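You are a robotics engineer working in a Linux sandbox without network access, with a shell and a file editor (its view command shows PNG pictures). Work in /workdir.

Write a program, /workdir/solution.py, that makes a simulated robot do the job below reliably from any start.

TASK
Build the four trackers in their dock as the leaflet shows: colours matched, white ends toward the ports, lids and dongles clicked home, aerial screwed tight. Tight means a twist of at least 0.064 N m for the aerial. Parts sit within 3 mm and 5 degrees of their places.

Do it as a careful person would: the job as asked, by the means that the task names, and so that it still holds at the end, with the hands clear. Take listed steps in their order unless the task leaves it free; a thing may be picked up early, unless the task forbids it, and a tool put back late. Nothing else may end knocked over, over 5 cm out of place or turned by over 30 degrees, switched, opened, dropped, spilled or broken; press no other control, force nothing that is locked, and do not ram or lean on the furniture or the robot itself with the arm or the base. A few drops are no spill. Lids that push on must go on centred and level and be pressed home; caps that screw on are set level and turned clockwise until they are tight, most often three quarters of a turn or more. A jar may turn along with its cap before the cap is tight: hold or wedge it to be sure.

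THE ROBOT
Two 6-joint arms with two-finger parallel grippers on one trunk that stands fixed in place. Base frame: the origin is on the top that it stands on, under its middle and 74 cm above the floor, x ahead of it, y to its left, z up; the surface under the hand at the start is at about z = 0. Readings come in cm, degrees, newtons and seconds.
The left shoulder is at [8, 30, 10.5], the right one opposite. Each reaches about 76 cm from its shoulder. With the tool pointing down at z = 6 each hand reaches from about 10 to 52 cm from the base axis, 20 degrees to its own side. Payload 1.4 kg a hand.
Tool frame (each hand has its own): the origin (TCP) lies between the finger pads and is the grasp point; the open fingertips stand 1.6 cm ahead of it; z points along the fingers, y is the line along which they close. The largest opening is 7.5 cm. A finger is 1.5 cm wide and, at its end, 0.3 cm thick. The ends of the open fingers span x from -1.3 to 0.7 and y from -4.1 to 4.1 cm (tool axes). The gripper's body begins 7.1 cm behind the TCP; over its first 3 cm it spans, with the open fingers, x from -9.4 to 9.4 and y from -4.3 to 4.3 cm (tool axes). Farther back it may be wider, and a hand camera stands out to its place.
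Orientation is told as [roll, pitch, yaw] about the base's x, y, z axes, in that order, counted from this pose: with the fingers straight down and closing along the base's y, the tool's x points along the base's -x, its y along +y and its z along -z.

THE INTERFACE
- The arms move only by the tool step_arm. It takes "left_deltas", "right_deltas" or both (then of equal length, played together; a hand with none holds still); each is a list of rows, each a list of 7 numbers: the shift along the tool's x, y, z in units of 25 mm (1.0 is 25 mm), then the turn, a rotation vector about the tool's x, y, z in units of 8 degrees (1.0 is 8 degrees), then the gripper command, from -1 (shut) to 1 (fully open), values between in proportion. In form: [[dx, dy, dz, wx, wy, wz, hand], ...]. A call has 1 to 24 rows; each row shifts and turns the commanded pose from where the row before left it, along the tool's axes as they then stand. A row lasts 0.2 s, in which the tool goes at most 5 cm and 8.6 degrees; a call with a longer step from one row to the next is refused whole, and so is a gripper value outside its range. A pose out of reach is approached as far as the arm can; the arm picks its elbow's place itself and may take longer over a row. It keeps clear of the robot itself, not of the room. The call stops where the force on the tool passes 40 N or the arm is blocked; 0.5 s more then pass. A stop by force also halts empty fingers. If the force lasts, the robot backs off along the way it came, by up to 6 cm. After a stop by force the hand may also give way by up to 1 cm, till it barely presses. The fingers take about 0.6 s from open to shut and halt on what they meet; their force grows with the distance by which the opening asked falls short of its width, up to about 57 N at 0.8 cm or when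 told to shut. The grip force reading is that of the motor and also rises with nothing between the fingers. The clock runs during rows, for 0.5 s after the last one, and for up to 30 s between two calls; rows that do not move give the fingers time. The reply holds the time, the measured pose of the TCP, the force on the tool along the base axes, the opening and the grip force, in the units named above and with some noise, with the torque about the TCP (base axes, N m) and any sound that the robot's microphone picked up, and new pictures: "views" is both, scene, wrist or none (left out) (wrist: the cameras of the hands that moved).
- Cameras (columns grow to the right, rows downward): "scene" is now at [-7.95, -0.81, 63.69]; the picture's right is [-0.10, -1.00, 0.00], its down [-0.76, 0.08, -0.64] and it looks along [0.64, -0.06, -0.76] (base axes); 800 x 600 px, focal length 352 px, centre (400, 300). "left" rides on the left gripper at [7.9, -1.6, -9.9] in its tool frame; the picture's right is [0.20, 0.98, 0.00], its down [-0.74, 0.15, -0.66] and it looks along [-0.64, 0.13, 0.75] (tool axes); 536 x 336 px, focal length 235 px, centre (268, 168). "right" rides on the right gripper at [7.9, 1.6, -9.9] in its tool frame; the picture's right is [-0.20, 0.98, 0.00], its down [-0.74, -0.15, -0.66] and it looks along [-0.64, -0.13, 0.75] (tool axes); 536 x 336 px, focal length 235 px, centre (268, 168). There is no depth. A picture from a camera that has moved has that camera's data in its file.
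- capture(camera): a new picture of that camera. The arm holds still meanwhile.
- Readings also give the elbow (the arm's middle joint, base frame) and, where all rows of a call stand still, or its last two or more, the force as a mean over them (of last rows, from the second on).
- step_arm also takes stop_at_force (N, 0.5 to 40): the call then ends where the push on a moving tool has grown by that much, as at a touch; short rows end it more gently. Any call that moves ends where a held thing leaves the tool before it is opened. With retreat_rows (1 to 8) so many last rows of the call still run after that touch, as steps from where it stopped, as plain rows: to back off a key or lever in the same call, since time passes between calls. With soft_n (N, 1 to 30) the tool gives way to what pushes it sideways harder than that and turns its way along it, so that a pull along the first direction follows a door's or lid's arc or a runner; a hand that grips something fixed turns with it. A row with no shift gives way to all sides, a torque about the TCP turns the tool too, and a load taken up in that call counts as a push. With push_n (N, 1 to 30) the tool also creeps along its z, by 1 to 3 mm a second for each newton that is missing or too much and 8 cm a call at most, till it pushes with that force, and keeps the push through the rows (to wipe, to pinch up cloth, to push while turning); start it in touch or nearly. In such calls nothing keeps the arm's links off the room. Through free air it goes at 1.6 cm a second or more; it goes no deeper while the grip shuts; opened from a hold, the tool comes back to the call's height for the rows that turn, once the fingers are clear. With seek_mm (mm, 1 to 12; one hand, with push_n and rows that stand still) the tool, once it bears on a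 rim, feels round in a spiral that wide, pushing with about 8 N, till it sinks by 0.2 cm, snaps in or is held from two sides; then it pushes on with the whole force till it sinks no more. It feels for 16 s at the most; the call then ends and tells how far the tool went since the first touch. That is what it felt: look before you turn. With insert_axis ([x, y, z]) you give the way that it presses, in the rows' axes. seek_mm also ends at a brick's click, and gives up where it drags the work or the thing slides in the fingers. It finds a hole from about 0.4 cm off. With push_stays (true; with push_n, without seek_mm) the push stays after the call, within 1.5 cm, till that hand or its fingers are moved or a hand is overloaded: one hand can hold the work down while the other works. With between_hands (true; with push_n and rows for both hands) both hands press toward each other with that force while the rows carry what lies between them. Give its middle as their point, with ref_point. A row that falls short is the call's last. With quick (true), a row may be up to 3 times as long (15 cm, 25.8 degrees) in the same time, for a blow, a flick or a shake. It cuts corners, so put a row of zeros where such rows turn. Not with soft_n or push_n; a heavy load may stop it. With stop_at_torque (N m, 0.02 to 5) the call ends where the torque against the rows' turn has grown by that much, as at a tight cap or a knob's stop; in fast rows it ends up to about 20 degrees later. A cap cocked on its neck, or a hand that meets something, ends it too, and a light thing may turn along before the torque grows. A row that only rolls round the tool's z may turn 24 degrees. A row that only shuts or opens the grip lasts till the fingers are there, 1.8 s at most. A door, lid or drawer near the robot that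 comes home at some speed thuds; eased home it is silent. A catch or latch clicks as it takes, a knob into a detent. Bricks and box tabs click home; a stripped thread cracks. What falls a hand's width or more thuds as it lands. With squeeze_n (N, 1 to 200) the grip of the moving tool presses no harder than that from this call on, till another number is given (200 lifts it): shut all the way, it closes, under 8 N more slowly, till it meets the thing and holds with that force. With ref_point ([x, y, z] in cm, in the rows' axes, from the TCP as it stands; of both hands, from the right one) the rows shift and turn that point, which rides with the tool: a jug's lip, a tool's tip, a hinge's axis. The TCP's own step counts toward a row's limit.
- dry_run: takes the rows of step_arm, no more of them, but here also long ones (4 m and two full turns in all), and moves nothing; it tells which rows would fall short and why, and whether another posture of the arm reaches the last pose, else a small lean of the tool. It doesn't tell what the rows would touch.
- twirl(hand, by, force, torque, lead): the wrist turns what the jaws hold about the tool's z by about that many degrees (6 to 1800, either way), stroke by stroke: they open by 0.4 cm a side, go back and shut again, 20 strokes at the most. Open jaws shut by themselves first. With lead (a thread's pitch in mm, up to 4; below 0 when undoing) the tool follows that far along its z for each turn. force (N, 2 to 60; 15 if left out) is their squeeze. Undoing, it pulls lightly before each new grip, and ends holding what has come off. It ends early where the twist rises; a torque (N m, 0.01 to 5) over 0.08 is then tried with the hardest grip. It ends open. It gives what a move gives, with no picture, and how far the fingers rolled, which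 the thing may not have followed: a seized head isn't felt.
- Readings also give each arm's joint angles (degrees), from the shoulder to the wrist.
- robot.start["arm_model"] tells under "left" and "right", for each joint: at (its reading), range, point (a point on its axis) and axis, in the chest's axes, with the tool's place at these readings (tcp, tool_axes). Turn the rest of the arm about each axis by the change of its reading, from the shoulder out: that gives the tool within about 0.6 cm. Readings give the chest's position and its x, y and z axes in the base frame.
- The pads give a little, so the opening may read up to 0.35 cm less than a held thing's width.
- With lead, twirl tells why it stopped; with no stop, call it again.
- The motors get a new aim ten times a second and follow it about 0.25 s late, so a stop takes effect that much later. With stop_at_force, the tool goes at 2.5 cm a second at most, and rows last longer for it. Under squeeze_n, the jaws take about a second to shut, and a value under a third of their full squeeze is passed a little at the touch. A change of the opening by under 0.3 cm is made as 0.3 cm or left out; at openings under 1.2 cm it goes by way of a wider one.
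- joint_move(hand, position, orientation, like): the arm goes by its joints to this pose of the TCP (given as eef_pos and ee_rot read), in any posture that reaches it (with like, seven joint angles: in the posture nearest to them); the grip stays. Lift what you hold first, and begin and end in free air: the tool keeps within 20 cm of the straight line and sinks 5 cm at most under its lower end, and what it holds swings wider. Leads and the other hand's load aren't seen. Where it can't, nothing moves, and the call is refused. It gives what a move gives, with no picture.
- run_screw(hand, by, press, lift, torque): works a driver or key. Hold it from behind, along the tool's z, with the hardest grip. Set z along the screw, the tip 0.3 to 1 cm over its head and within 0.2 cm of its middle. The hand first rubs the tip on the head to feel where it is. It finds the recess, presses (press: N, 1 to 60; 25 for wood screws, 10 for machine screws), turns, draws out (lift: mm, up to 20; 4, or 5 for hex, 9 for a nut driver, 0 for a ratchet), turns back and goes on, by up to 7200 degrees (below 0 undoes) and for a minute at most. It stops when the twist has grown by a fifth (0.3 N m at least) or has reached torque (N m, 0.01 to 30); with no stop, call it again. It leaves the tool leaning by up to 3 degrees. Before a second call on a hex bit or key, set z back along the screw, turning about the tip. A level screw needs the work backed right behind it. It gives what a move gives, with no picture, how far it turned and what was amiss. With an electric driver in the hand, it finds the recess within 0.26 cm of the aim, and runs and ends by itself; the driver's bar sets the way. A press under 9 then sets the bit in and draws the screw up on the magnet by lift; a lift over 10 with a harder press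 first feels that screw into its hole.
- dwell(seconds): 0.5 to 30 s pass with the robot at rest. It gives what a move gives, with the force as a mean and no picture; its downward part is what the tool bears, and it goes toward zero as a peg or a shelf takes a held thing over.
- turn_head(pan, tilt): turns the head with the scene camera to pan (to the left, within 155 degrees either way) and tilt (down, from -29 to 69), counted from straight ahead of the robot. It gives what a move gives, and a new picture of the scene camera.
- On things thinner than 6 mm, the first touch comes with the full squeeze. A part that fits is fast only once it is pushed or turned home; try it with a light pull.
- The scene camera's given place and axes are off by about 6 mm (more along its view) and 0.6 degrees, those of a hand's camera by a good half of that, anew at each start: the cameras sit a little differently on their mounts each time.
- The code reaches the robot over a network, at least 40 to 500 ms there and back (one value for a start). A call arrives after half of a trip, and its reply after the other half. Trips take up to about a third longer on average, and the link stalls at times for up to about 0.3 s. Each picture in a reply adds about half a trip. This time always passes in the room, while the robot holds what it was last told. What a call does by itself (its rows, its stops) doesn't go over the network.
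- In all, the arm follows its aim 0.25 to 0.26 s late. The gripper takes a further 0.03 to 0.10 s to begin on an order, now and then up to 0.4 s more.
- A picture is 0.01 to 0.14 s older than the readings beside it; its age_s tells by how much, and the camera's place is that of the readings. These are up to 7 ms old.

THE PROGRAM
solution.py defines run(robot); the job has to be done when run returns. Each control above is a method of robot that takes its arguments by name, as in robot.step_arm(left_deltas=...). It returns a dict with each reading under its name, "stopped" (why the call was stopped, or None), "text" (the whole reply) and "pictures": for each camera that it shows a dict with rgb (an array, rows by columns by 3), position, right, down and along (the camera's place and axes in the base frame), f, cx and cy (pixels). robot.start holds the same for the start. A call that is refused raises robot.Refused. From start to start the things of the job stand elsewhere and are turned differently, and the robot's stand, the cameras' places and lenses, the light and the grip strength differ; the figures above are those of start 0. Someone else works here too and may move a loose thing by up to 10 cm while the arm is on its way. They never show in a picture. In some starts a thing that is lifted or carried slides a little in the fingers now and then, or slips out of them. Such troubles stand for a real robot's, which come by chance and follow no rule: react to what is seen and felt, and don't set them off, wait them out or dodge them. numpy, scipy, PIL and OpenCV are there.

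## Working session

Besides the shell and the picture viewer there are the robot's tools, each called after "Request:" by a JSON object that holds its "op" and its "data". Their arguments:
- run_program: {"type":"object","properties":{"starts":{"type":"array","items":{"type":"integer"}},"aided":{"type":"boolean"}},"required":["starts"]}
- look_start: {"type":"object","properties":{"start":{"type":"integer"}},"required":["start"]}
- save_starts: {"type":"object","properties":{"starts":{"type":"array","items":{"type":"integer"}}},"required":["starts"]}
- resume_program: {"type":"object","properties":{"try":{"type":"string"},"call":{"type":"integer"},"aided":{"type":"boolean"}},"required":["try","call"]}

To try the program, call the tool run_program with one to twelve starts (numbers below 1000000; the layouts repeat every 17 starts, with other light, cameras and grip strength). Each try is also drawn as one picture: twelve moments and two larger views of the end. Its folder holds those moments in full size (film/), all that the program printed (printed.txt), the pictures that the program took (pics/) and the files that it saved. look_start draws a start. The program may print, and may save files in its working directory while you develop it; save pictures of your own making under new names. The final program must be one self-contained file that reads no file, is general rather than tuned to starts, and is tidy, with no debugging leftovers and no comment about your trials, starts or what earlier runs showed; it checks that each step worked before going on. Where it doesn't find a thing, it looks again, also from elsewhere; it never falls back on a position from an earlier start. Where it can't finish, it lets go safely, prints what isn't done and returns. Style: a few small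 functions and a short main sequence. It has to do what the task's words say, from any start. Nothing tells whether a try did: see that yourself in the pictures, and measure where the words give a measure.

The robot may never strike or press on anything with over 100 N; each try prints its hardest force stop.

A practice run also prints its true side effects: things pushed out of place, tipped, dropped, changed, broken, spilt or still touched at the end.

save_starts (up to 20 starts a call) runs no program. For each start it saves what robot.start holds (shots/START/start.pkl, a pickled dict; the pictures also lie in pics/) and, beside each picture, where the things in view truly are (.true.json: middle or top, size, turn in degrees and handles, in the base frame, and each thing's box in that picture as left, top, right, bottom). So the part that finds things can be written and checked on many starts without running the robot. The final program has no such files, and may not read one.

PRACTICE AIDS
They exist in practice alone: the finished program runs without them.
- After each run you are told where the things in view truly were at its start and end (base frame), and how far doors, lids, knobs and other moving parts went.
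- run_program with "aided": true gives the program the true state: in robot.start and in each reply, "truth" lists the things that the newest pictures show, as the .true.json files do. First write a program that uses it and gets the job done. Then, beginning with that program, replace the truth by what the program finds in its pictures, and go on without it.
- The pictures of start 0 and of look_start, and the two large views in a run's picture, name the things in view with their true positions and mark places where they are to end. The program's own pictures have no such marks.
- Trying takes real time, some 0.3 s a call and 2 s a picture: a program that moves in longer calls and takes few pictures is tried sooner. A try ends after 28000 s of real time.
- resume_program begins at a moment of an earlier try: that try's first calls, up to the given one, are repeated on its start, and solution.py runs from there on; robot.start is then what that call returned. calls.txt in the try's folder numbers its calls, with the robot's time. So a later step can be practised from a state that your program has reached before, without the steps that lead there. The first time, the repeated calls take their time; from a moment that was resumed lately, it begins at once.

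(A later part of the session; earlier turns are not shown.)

```bash
cd /workdir; ls; wc -l src/*.py prog.py; cat mk.sh
```

```text
Ts.pkl
__pycache__
a.txt
aer.pkl
an.sh
arm.py
b.txt
bund.py
cal1.pkl
cal9.pkl
dbg.py
dev.py
dev2.py
dev_solution.py
dh.py
ds.py
ds2.py
e.py
e1.py
e2.py
e3.py
e4.py
e5.py
e6.py
e7.py
e8.py
ed.py
ex.py
ex2.py
fake.py
fi.py
fn.sh
geo.py
kin.py
la.py
lay.py
m.py
mk.sh
mont.py
off.py
parts.py
pics
prog.py
res.sh
runs
sab_solution.py
shots
sm.py
solution.py
src
src_044
src_055
src_057
src_059
src_060
src_067
start0
state1.pkl
t1.py
t10.py
t11.py
t12.py
t13.py
t14.py
t15.py
t16.py
t17.py
t18.py
t19.py
t2.py
t20.py
t21.py
t22.py
t23.py
t24.py
t25.py
t26.py
t27.py
t28.py
t29.py
t3.py
t30.py
t31.py
t32.py
t33.py
t34.py
t35.py
t36.py
t37.py
t38.py
t39.py
t4.py
t40.py
t41.py
t42.py
t5.py
t50.py
t51.py
t52.py
t53.py
t54.py
t55.py
t56.py
t57.py
t58.py
t59.py
t6.py
t60.py
t7.py
t8.py
t9.py
tb.py
tb2.py
tb3.py
tc.py
td1.py
td2.py
td3.py
tg.py
tp1.py
tp2.py
tp3.py
tp4.py
tv1.py
tv2.py
tv3.py
tv4.py
tv5.py
tv6.py
tw1.py
tw2.py
tw3.py
tw4.py
v
vis.py
z1.py
z2.py
z3.py
z4.py
z5.py
z6.py
z7.py
z8.py
z9.py
   185 src/1_geometry.py
   182 src/2_things.py
   490 src/3_vision.py
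   217 src/4_arm.py
   285 src/5_cell.py
   276 src/6_plan.py
   422 src/7_work.py
  2057 prog.py
  4114 total
#!/bin/bash
cd /workdir && cat src/[1-9]_*.py > prog.py
```

```bash
cd /workdir; cat src/7_work.py
```

```text
# ---------------------------------------------------------------- Handling a part

FIRM, LIGHT = 45, 3  # squeezes: to carry a part, and to let it turn between the pads


def approach(cell, name, place):
    """Plans a move and brings its hand over the part, till a look from there bears the plan out."""
    for _ in range(8):
        move = plan(cell, cell.find(name), place)
        arm, (spare, high), cell.focus = move.arm, berth(move.thing), move.thing
        cell.park(but=arm)
        cell.notice(arm.travel(arm.over(move.thing.T @ move.grasp.T, high), move.grasp.width + spare, look=True), 28)
        for thing in cell.loose:
            distance, angle = apart(thing.T, move.thing.T)
            if thing.name == name and distance < 1.5 and angle < 15 and thing.quality > SURE:
                if pick_effort(arm, thing, move.grasp, cell.obstacles(arm, but=thing)) < NEVER:
                    cell.focus = thing
                    return move._replace(thing=thing)
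    raise Trouble('it is never where it was seen')


def look_closely(cell, shot, thing):
    """A part as a picture from right over it shows it."""
    height, tilt = (.3, 3) if thing.perched else (.08 + .004 * cell.off_dock(thing), .5)
    seen = recognise(shot, thing.name, thing.T, doubt(.35, .35, height, tilt, tilt, 2), cell.around(thing), margin=1.2)
    hidden = cell.shown(shot, thing) < .4
    if seen.quality < (SURE if hidden else .18) or apart(seen.T, thing.T)[1] > 15:
        if not (thing.perched or hidden):
            raise Trouble('it is not under the hand')
        seen = thing
    if thing.kind in PRINTED and not thing.perched and right_way_up(shot, seen.model, seen.T) < -.04:
        raise Trouble('it lies the other way up')
    return seen.T


def straddle(cell, arm, thing, grasp):
    """Lowers the fingers around a part, as widely open as there is room for. Gives the part's pose."""
    blocks = cell.obstacles(arm, but=thing)
    wider = min((1.2, .6, 0), key=lambda wider: pick_effort(arm, thing, grasp, blocks, wider) - wider)
    arm.opening, T = min(grasp.width + berth(thing)[0] + wider, 7.5), thing.T
    for _ in range(3):
        shot, lag = arm.hover(shift(z=1.6) @ T @ grasp.T)
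        T = look_closely(cell, shot, thing)
        if arm.land(T @ grasp.T, lag):
            break
    return T


def take(cell, move):
    arm, grasp, square = move.arm, move.grasp, move.final if move.aside else move.grasp
    T = straddle(cell, arm, move.thing, grasp)
    arm.grip(0, squeeze_n=FIRM)
    least = 1.5 * min(move.thing.model.half) if move.aside else grasp.width - .2
    if not least < arm.read('width') < grasp.width + .25:
        raise Trouble('the fingers did not close on it')
    offset = vector(inv(arm.tool()) @ T @ grasp.T) * [1, 0, 1, 0, 1, 0]
    arm.held = Thing(move.thing.name, pose(offset) @ inv(square.T))
    cell.loose.remove(move.thing)
    arm.rise(3.5)


def release(arm, spare, high):
    """Takes the load off the hand, opens it and lifts it clear. Gives the picture from there."""
    arm.play((arm.reading(), 2))
    arm.held = None
    arm.grip(arm.read('width') + .2 + spare)
    return arm.rise(high, look=True)


def set_down(cell, arm, T):
    """Puts the held part on the table."""
    thing, tool = Thing(arm.held.name, T), T @ inv(arm.held.T)
    arm.travel(arm.over(tool, 3.3))
    legs, lag = arm.descent(shift(z=.3) @ tool)
    arm.play(*legs, (arm.solve(tool, [0, 0, -1.5], T[:3, 3]) + lag, 3))
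    cell.loose.append(thing)
    cell.focus = thing
    release(arm, *berth(thing))


def refit(cell, arm, shot, dock, guesses, enough=.45):
    """Fits the held part from each guess (a pose, its covariance, its pivot and a handicap). Tells how well the best agrees."""
    model, others = arm.held.model, [(DOCK, dock), *((thing.model, thing.T) for thing in cell.assembly(dock))]
    if arm.held.kind == 'dongle':
        shot = shot.keyed(HUES[arm.held.name[1]])
    fits = [(*fit_model(shot, model, T, spread, others, pivot)[:2], handicap) for T, spread, pivot, handicap in guesses]
    T, agreed, _ = max(fits, key=lambda found: found[1] - found[2], default=(None, 0, 0))
    if agreed > enough:
        arm.held = Thing(arm.held.name, inv(arm.tool()) @ T)
    return agreed


def check_grip(arm):
    if arm.read('width') < .6:
        raise Trouble('it has slipped from the fingers')


def hidden_in_hand(cell, arm):
    return arm.held.kind == 'dongle' and arm.blind(arm.tool(), apply(arm.tool(), TIP[:3, 3]), cell.obstacles(arm))


def sight(cell, arm, shot):
    """Finds the dock in a hand's picture, and how the part lies in the fingers. Gives the dock's pose."""
    check_grip(arm)
    dock = cell.sight_dock(shot, [Thing(arm.held.name, arm.tool() @ arm.held.T)])
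    if dock is None:
        raise Trouble('the dock is not where it was')
    T, pads = arm.tool() @ arm.held.T, arm.tool() @ PAD
    if hidden_in_hand(cell, arm):
        return dock
    ray = np.r_[unit(PAD[:3, 3] - arm.mount[:3, 3]), 0, 0, 0]
    flat = np.eye(6) - .9 * np.outer(ray, ray) * (arm.held.kind in SLIM)
    guesses = (T, flat @ doubt(.1, .03, .1, .7, 1.5, .7) @ flat, pads, 0), (T, doubt(.4, .04, .4, 1, 7, 1), pads, .08)
    agreed = refit(cell, arm, shot, dock, guesses)
    if agreed < .5 and arm.held.kind == 'dongle':
        turned = [about(pads[:3, 3], pose([0, 0, 0, *np.radians(angle) * pads[:3, 1]])) @ T for angle in range(-48, 49, 8)]
        refit(cell, arm, shot, dock, [(T, doubt(.3, .04, .3, 1, 5, 1), pads, 0) for T in turned], max(.55, agreed + .15))
    elif agreed < .35:
        raise Trouble('it is not to be seen in the fingers')
    return dock


def gauge(cell, arm, tilts, likeliest, level):
    """Finds how a slim part is tilted in the fingers, by the level in the dock's frame that its foot stands on, if any."""
    shot = arm.play((arm.command, 1), look=True)
    check_grip(arm)
    part, tool, guesses = arm.held, arm.tool(), []
    dock = cell.sight_dock(shot, [Thing(part.name, tool @ part.T)])
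    dock, sole = cell.dock if dock is None else dock, CORNERS[::2] * [*SEATS[part.kind].corner, part.model.half[2] - .07]
    for tilt in tilts:
        T = tool @ about(PAD[:3, 3], turn('y', tilt_of(part.T) - tilt)) @ part.T
        height, handicap = apply(inv(dock) @ T, sole)[:, 2].min(), .15 * ((tilt - likeliest) / 25) ** 2
        if level is None:
            guesses.append((T, doubt(.3, .04, .3, 1, 7, 1), tool @ PAD, handicap))
        elif abs(height - level) < .9:
            T = shift(z=level - height) @ T
            foot = shift(*apply(T, sole.mean(0))) @ turn('z', yaw_of(tool))
            guesses.append((T, doubt(.35, .04, .03, 1, 7, 1), foot, handicap + abs(height - level) / 8))
    return refit(cell, arm, shot, dock, guesses) > .45


def stand_up(cell, move):
    """Swings a dongle's plug down: it is held lightly and pushed against the side of the dock."""
    arm, end = move.arm, move.final.tilt
    for _ in range(4):
        start, found = tilt_of(arm.held.T), plan_swing(cell, move, arm.held.T)
        if not found:
            break
        wall, poses = found
        out = wall[:3, 1]
        arm.travel(arm.over(shift(*1.5 * out) @ poses[0], 3.5))
        if not arm.land(shift(*.6 * out) @ poses[0]) and arm.tool()[2, 3] > poses[0][2, 3] + .8:
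            raise Trouble('it does not get down beside the dock')
        arm.grip(0, squeeze_n=LIGHT)
        arm.play(*((arm.solve(T, -1.3 * out, apply(T, PAD[:3, 3])), 3) for T in poses), lenient=True)
        for _ in range(10):
            short = (arm.tool() @ PAD - poses[-1] @ PAD)[:3, 3] @ out
            if short < .12:
                break
            arm.play((arm.solve(shift(*-max(.8 * short, .25) * out) @ arm.tool(arm.command)), 2))
        arm.grip(0, squeeze_n=FIRM)
        arm.play((arm.solve(shift(*2 * out + [0, 0, .5]) @ poses[-1]), 4))
        touching = arm.touch_down()
        if not gauge(cell, arm, start + np.linspace(.3, 1.3, 10) * (end - start), end, -DOCK_TOP if touching else None):
            raise Trouble('it is not to be seen in the fingers')
        arm.rise(4)
        tilt = tilt_of(arm.held.T)
        tool = shift(z=SEATS['dongle'].rest) @ cell.dock @ move.goal @ grasp_of(move.thing, move.final.yaw, tilt).T
        if touching and (abs(tilt - end) < 7 or abs(tilt - end) < 16 and effort(arm, tool, cell.obstacles(arm), move.grasp.width, 3) < 9):
            return
        if touching and abs(tilt - start) < 3:
            break
    raise Trouble('it does not stand up in the fingers')


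# ---------------------------------------------------------------- Fitting a part into the dock

def cornered(part, foot, signs, offset, height, tilted):
    """The tool's pose for a held part, off its place and dipped toward one corner of its foot."""
    corner = np.array(SEATS[part.kind].corner)
    lean = tilted * signs * (corner != 0) * np.minimum(14, 5.4 / np.maximum(abs(corner), .1))
    dip = about([*signs * abs(corner), 0], turn('y', lean[0]) @ turn('x', -lean[1]))
    return foot @ shift(*offset * signs * np.sign(corner), height) @ dip @ shift(z=part.model.half[2]) @ inv(part.T)


def feel_in(cell, arm, place, lag, push):
    """Dips one corner of the held part over the rim, works it into that corner and levels it. Gives its offset then.

    The pushes go along x and y by turns: a slanting one would stick on the first wall that it meets.
    """
    part, seat = arm.held, SEATS[arm.held.kind]
    foot, depth = place @ shift(z=seat.rest - part.model.half[2]), seat.rim - seat.rest
    blocks, width, options = cell.obstacles(arm), arm.read('width'), []
    pushes = [(push, 0, 4), (push, 0, 1), (0, 0, 2), (0, push, 4), (0, push, 1), (0, 0, 2)] * 2
    stages = [(-.25, depth - .2, 1, [0, 0, -2.5], 3), *((0, depth - .2, 1, [x, y, -2.5], rows) for x, y, rows in pushes),
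              (0, depth - .2, 0, [.7, .7, -3], 5), (0, 0, 0, [0, 0, -4], 3)]
    for signs in grid((-1, 1), (-1, 1)):
        axes = foot[:3, :3] * [*signs * np.copysign(1, seat.corner), 1]
        legs = [(arm.solve(cornered(part, foot, signs, *where), axes @ force, foot[:3, 3]) + lag, rows)
                for *where, force, rows in stages]
        start, room = cornered(part, foot, signs, -.25, depth + .1, 1), min(arm.self_clearance(q, width) for q, _ in legs[:7])
        cost = effort(arm, shift(z=-.3) @ start, blocks, width, 1.7) + 20 * max(0, .9 - room)
        options.append((cost + cell.whim(), arm.descent(start, lag)[0] + legs))
    arm.play(*min(options, key=lambda option: option[0])[1], lenient=True)
    offset = (inv(place) @ arm.tool() @ part.T)[:3, 3]
    return norm(offset[:2]), offset[2]


def click_home(cell, arm, place):
    """Presses the held part down, a little harder each time, till it is heard to snap in."""
    tool = arm.tool()
    for force in SEATS[arm.held.kind].push + np.arange(0, 13, 4):
        if 'snap' not in cell.sounds:
            arm.play((arm.solve(tool, [0, 0, -force], place[:3, 3]), 5), lenient=True)
    arm.play((arm.solve(tool), 4))
    return 'snap' in cell.sounds


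def insert(cell, arm, goal, click):
    """Brings the held part to its goal in the dock and lets go of it there. Gives the picture from above it."""
    seat, push, cell.sounds = SEATS[arm.held.kind], 3.5, ''
    dock = sight(cell, arm, arm.travel(arm.over(cell.dock @ goal @ inv(arm.held.T), seat.rim + 2.5), look=True))
    for tries, along in enumerate((0, 0, .15, -.15, 0)):  # along the line of sight, a picture tells least
        lag = None
        for _ in range(2):
            q = arm.solve(shift(z=seat.rest) @ dock @ goal @ inv(arm.held.T))
            if slack(q) < 0 or arm.clearance(q, cell.obstacles(arm), arm.read('width')) < -.3:
                raise Trouble('it has turned in the fingers')
            shot, lag = arm.hover(shift(z=seat.rim + .7) @ dock @ goal @ inv(arm.held.T), lag)
            dock = sight(cell, arm, shot)
        aside = along * unit(arm.tool()[:3, 0] * [1, 1, 0]) + rng.normal(0, .015 * tries, 3) * [1, 1, 0]
        astray, height = feel_in(cell, arm, shift(*aside) @ dock @ goal, lag, push)
        sunk = astray < (.3 if any(seat.corner) else .24) and height < (seat.rest + seat.rim) / 2 + .04 * tries * click
        if sunk and (not click or click_home(cell, arm, dock @ goal)):
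            return release(arm, seat.spare, berth(arm.held)[1] - 1.5)
        if not sunk and arm.held.kind == 'dongle' and not hidden_in_hand(cell, arm):
            tilt, plug = tilt_of(arm.held.T), apply(inv(dock) @ arm.tool() @ arm.held.T, [0, 0, -2.2])
            if all(abs(plug[:2]) < DOCK.half[:2] - .4):
                gauge(cell, arm, tilt + np.arange(-14, 15, 7), tilt, 0)
        cell.setbacks, push = cell.setbacks + 1, push + (.8 if astray < .35 else -.4)
        arm.play((arm.reading(), 2))
        dock = sight(cell, arm, arm.rise(seat.rim + 1.5, look=True))
    raise Trouble('it does not go in')


def seated(cell, shot, name, goal):
    """Tells if a picture shows a part sitting at its goal in the dock."""
    dock = cell.sight_dock(shot, [Thing(name, cell.dock @ goal)])
    thing = Thing(name, (cell.dock if dock is None else dock) @ goal)
    T, agreed, _ = fit_model(shot, thing.model, thing.T, doubt(.15, .15, .15, 2, 2, 2), cell.around(thing))
    distance, angle = apart(T, thing.T)
    return distance < .4 and angle < 5 if agreed > .5 else 'snap' in cell.sounds


def install(cell, name, place):
    """Fetches a part and fits it, by way of other places where one grasp cannot do it."""
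    for _ in range(10):
        move = approach(cell, name, place)
        take(cell, move)
        if move.aside:
            set_down(cell, move.arm, move.goal)
            continue
        if move.grasp.tilt != move.final.tilt:
            stand_up(cell, move)
        home = apart(move.goal, place)[0] < 1
        shot = insert(cell, move.arm, move.goal, click=home and SEATS[name[0]].push > 0)
        cell.focus = Thing(name, cell.dock @ move.goal)
        if not seated(cell, shot, name, move.goal):
            raise Trouble('it does not sit right')
        if home:
            cell.focus = None
            return cell.fitted.append(Thing(name, move.goal))
        cell.loose.append(cell.focus)
    raise Trouble('it does not get to its place')


def make_room(cell, jobs):
    """Slides the dock a little, once at the most, if the next place in it is too near the robot for a hand."""
    slide = not cell.slid and awkwardness(cell, jobs[:1]) > 6 and plan_slide(cell, jobs)
    if not slide:
        return
    (arm, T, way, length), force, aim, gone = slide, 4, 1, 0
    cell.park(but=arm)
    arm.travel(arm.over(T, 4), 0)
    arm.land(T)
    cell.slid = True
    while gone < length + .7 and force < 28:
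        arm.play((arm.solve(shift(*aim * way) @ T, force * way, apply(T, TIP[:3, 3])), 3), lenient=True)
        gone = (arm.tool() @ TIP - T @ TIP)[:3, 3] @ way
        aim, force = (aim, force + 1) if gone < aim - .1 else (aim + .3, force)
    cell.origin = shift(*max(0, gone - .9) * way) @ cell.origin
    cell.variance[:3, :3] += np.diag([.05, .05, 1])
    cell.assume(cell.belief)
    arm.play((arm.solve(shift(*(gone - 1) * way) @ T), 3))
    cell.sight_dock(arm.rise(6, look=True))
    cell.survey()


def twirl(cell):
    """Takes the aerial in a fresh, square grip and turns it on. Gives the robot's reply."""
    aerial, options = Thing(AERIAL, cell.dock @ place_of(*AERIAL)), []
    for arm in cell.arms:
        blocks = cell.obstacles(arm)
        costs = [pick_effort(arm, aerial, grasp_of(aerial, yaw, 0), blocks) for yaw in range(0, 360, 15)]
        options += [(np.roll(costs, -i + 5)[:11].sum() + 9 * costs[i] + cell.whim(), arm, 15 * i) for i in range(24)]
    _, arm, yaw = min(options, key=lambda option: option[0])
    grasp, (spare, high) = grasp_of(aerial, yaw, 0), berth(aerial)
    cell.park(but=arm)
    cell.sight_dock(arm.travel(arm.over(aerial.T @ grasp.T, high), grasp.width + spare, look=True))
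    straddle(cell, arm, Thing(AERIAL, cell.dock @ place_of(*AERIAL)), grasp)
    reply = cell.call('twirl', hand=arm.name, by=600, force=20, torque=.13, lead=.7)
    arm.anchor()
    arm.grip(grasp.width + spare)
    arm.rise(high)
    return reply


def tighten(cell):
    """Screws the aerial down till it stands twice the twist that is asked for in three grips running.

    One would not do: in a crooked grip the twist rises too.
    """
    firm = 0
    for _ in range(12):
        reply = twirl(cell)
        firm = 1 + firm * (reply['fingers rolled'] < 25) if 'rose to the torque' in str(reply['stopped']) else 0
        if firm == 3:
            cell.tight = True
            return
    raise Trouble('the aerial does not come tight')


# ---------------------------------------------------------------- The job

def recover(cell):
    """Frees the hands, puts down what they hold, and parks the arms."""
    for arm in cell.arms:
        if arm.held and arm.read('width') > .6:
            arm.rise(max(2.5, 12 - arm.tool()[2, 3]))
            set_down(cell, arm, parking_spot(cell, arm))
        elif abs(arm.command - PARK).max() > 4:
            if arm.held:
                cell.focus, arm.held = Thing(arm.held.name, arm.tool() @ arm.held.T), None
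            release(arm, 1.2 * (arm.read('width') > .6), max(1, 12 - arm.tool()[2, 3]))
    cell.park()
    for arm in cell.arms:
        arm.anchor()


def parking_spot(cell, arm):
    thing, blocks = Thing(arm.held.name, arm.tool() @ arm.held.T), cell.obstacles(arm)
    for T in (spot @ thing.levelled() for spot in free_spots(cell, thing)):
        if effort(arm, T @ inv(arm.held.T), blocks, arm.read('width') + 1.4, 5) < 15:
            return T
    raise Trouble('there is no room to put it down')


def persist(cell, step, *arguments):
    """Does a step; after a mishap, looks for the part and at the table anew, and tries again."""
    cell.setbacks = 0
    for attempt in range(10):
        try:
            if attempt:
                recover(cell)
                if cell.focus:
                    cell.locate(cell.focus)
                    cell.focus = None
                cell.survey()
            return step(cell, *arguments)
        except Exception as trouble:
            if attempt == 9:
                raise
            print(f'Trying again: {trouble}.')
            cell.setbacks += 1


def get_ready(cell):
    """Parks the arms, and learns where the things and the hands truly are."""
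    for arm in cell.arms:
        arm.play((np.r_[arm.command[0], PARK[1], arm.command[2:]], 2), (PARK, 2))
    persist(cell, Cell.survey)
    for arm in cell.arms:
        persist(cell, Cell.calibrate, arm)
    persist(cell, Cell.survey)
    persist(cell, Cell.take_stock)


def pending(cell):
    """The parts that are still to be fitted, in the leaflet's order."""
    jobs = [AERIAL, *product(('shell', 'battery', 'lid', 'dongle'), BAYS)]
    return [job for job in jobs if all(apart(thing.T, place_of(*job))[0] > .1 for thing in cell.fitted)]


def build(cell):
    """Fits what is pending. Within a step, the bays nearest to an arm's base come first, while there is most room."""
    room = lambda colour: norm(abs(apply(cell.dock, [BAYS.get(colour, 0), PORT_Y, 0])[:2] - [6, 0]) - [0, 30])
    todo = sorted(pending(cell), key=lambda job: (list(SEATS).index(job[0]), room(job[1])))
    jobs = [(job if job in STOCK else (job[0], None), place_of(*job)) for job in todo]
    for i, (name, place) in enumerate(jobs):
        persist(cell, make_room, jobs[i:])
        persist(cell, install, name, place)
        if name == AERIAL:
            persist(cell, tighten)


def run(robot):
    cell = Cell(robot)
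    try:
        get_ready(cell)
        for _ in range(2):
            build(cell)
            persist(cell, Cell.audit)
            if not pending(cell):
                break
    except Exception as trouble:
        print(f'Stopped, because {trouble}.')
        try:
            recover(cell)
        except Exception as trouble:
            print(f'The arms stay where they are, because {trouble}.')
    left = [f'{colour or "the"} {kind}' for kind, colour in pending(cell)] + ['tightening the aerial'] * (not cell.tight)
    print('Not done: ' + ', '.join(left) if left else 'All four trackers are built.')
```

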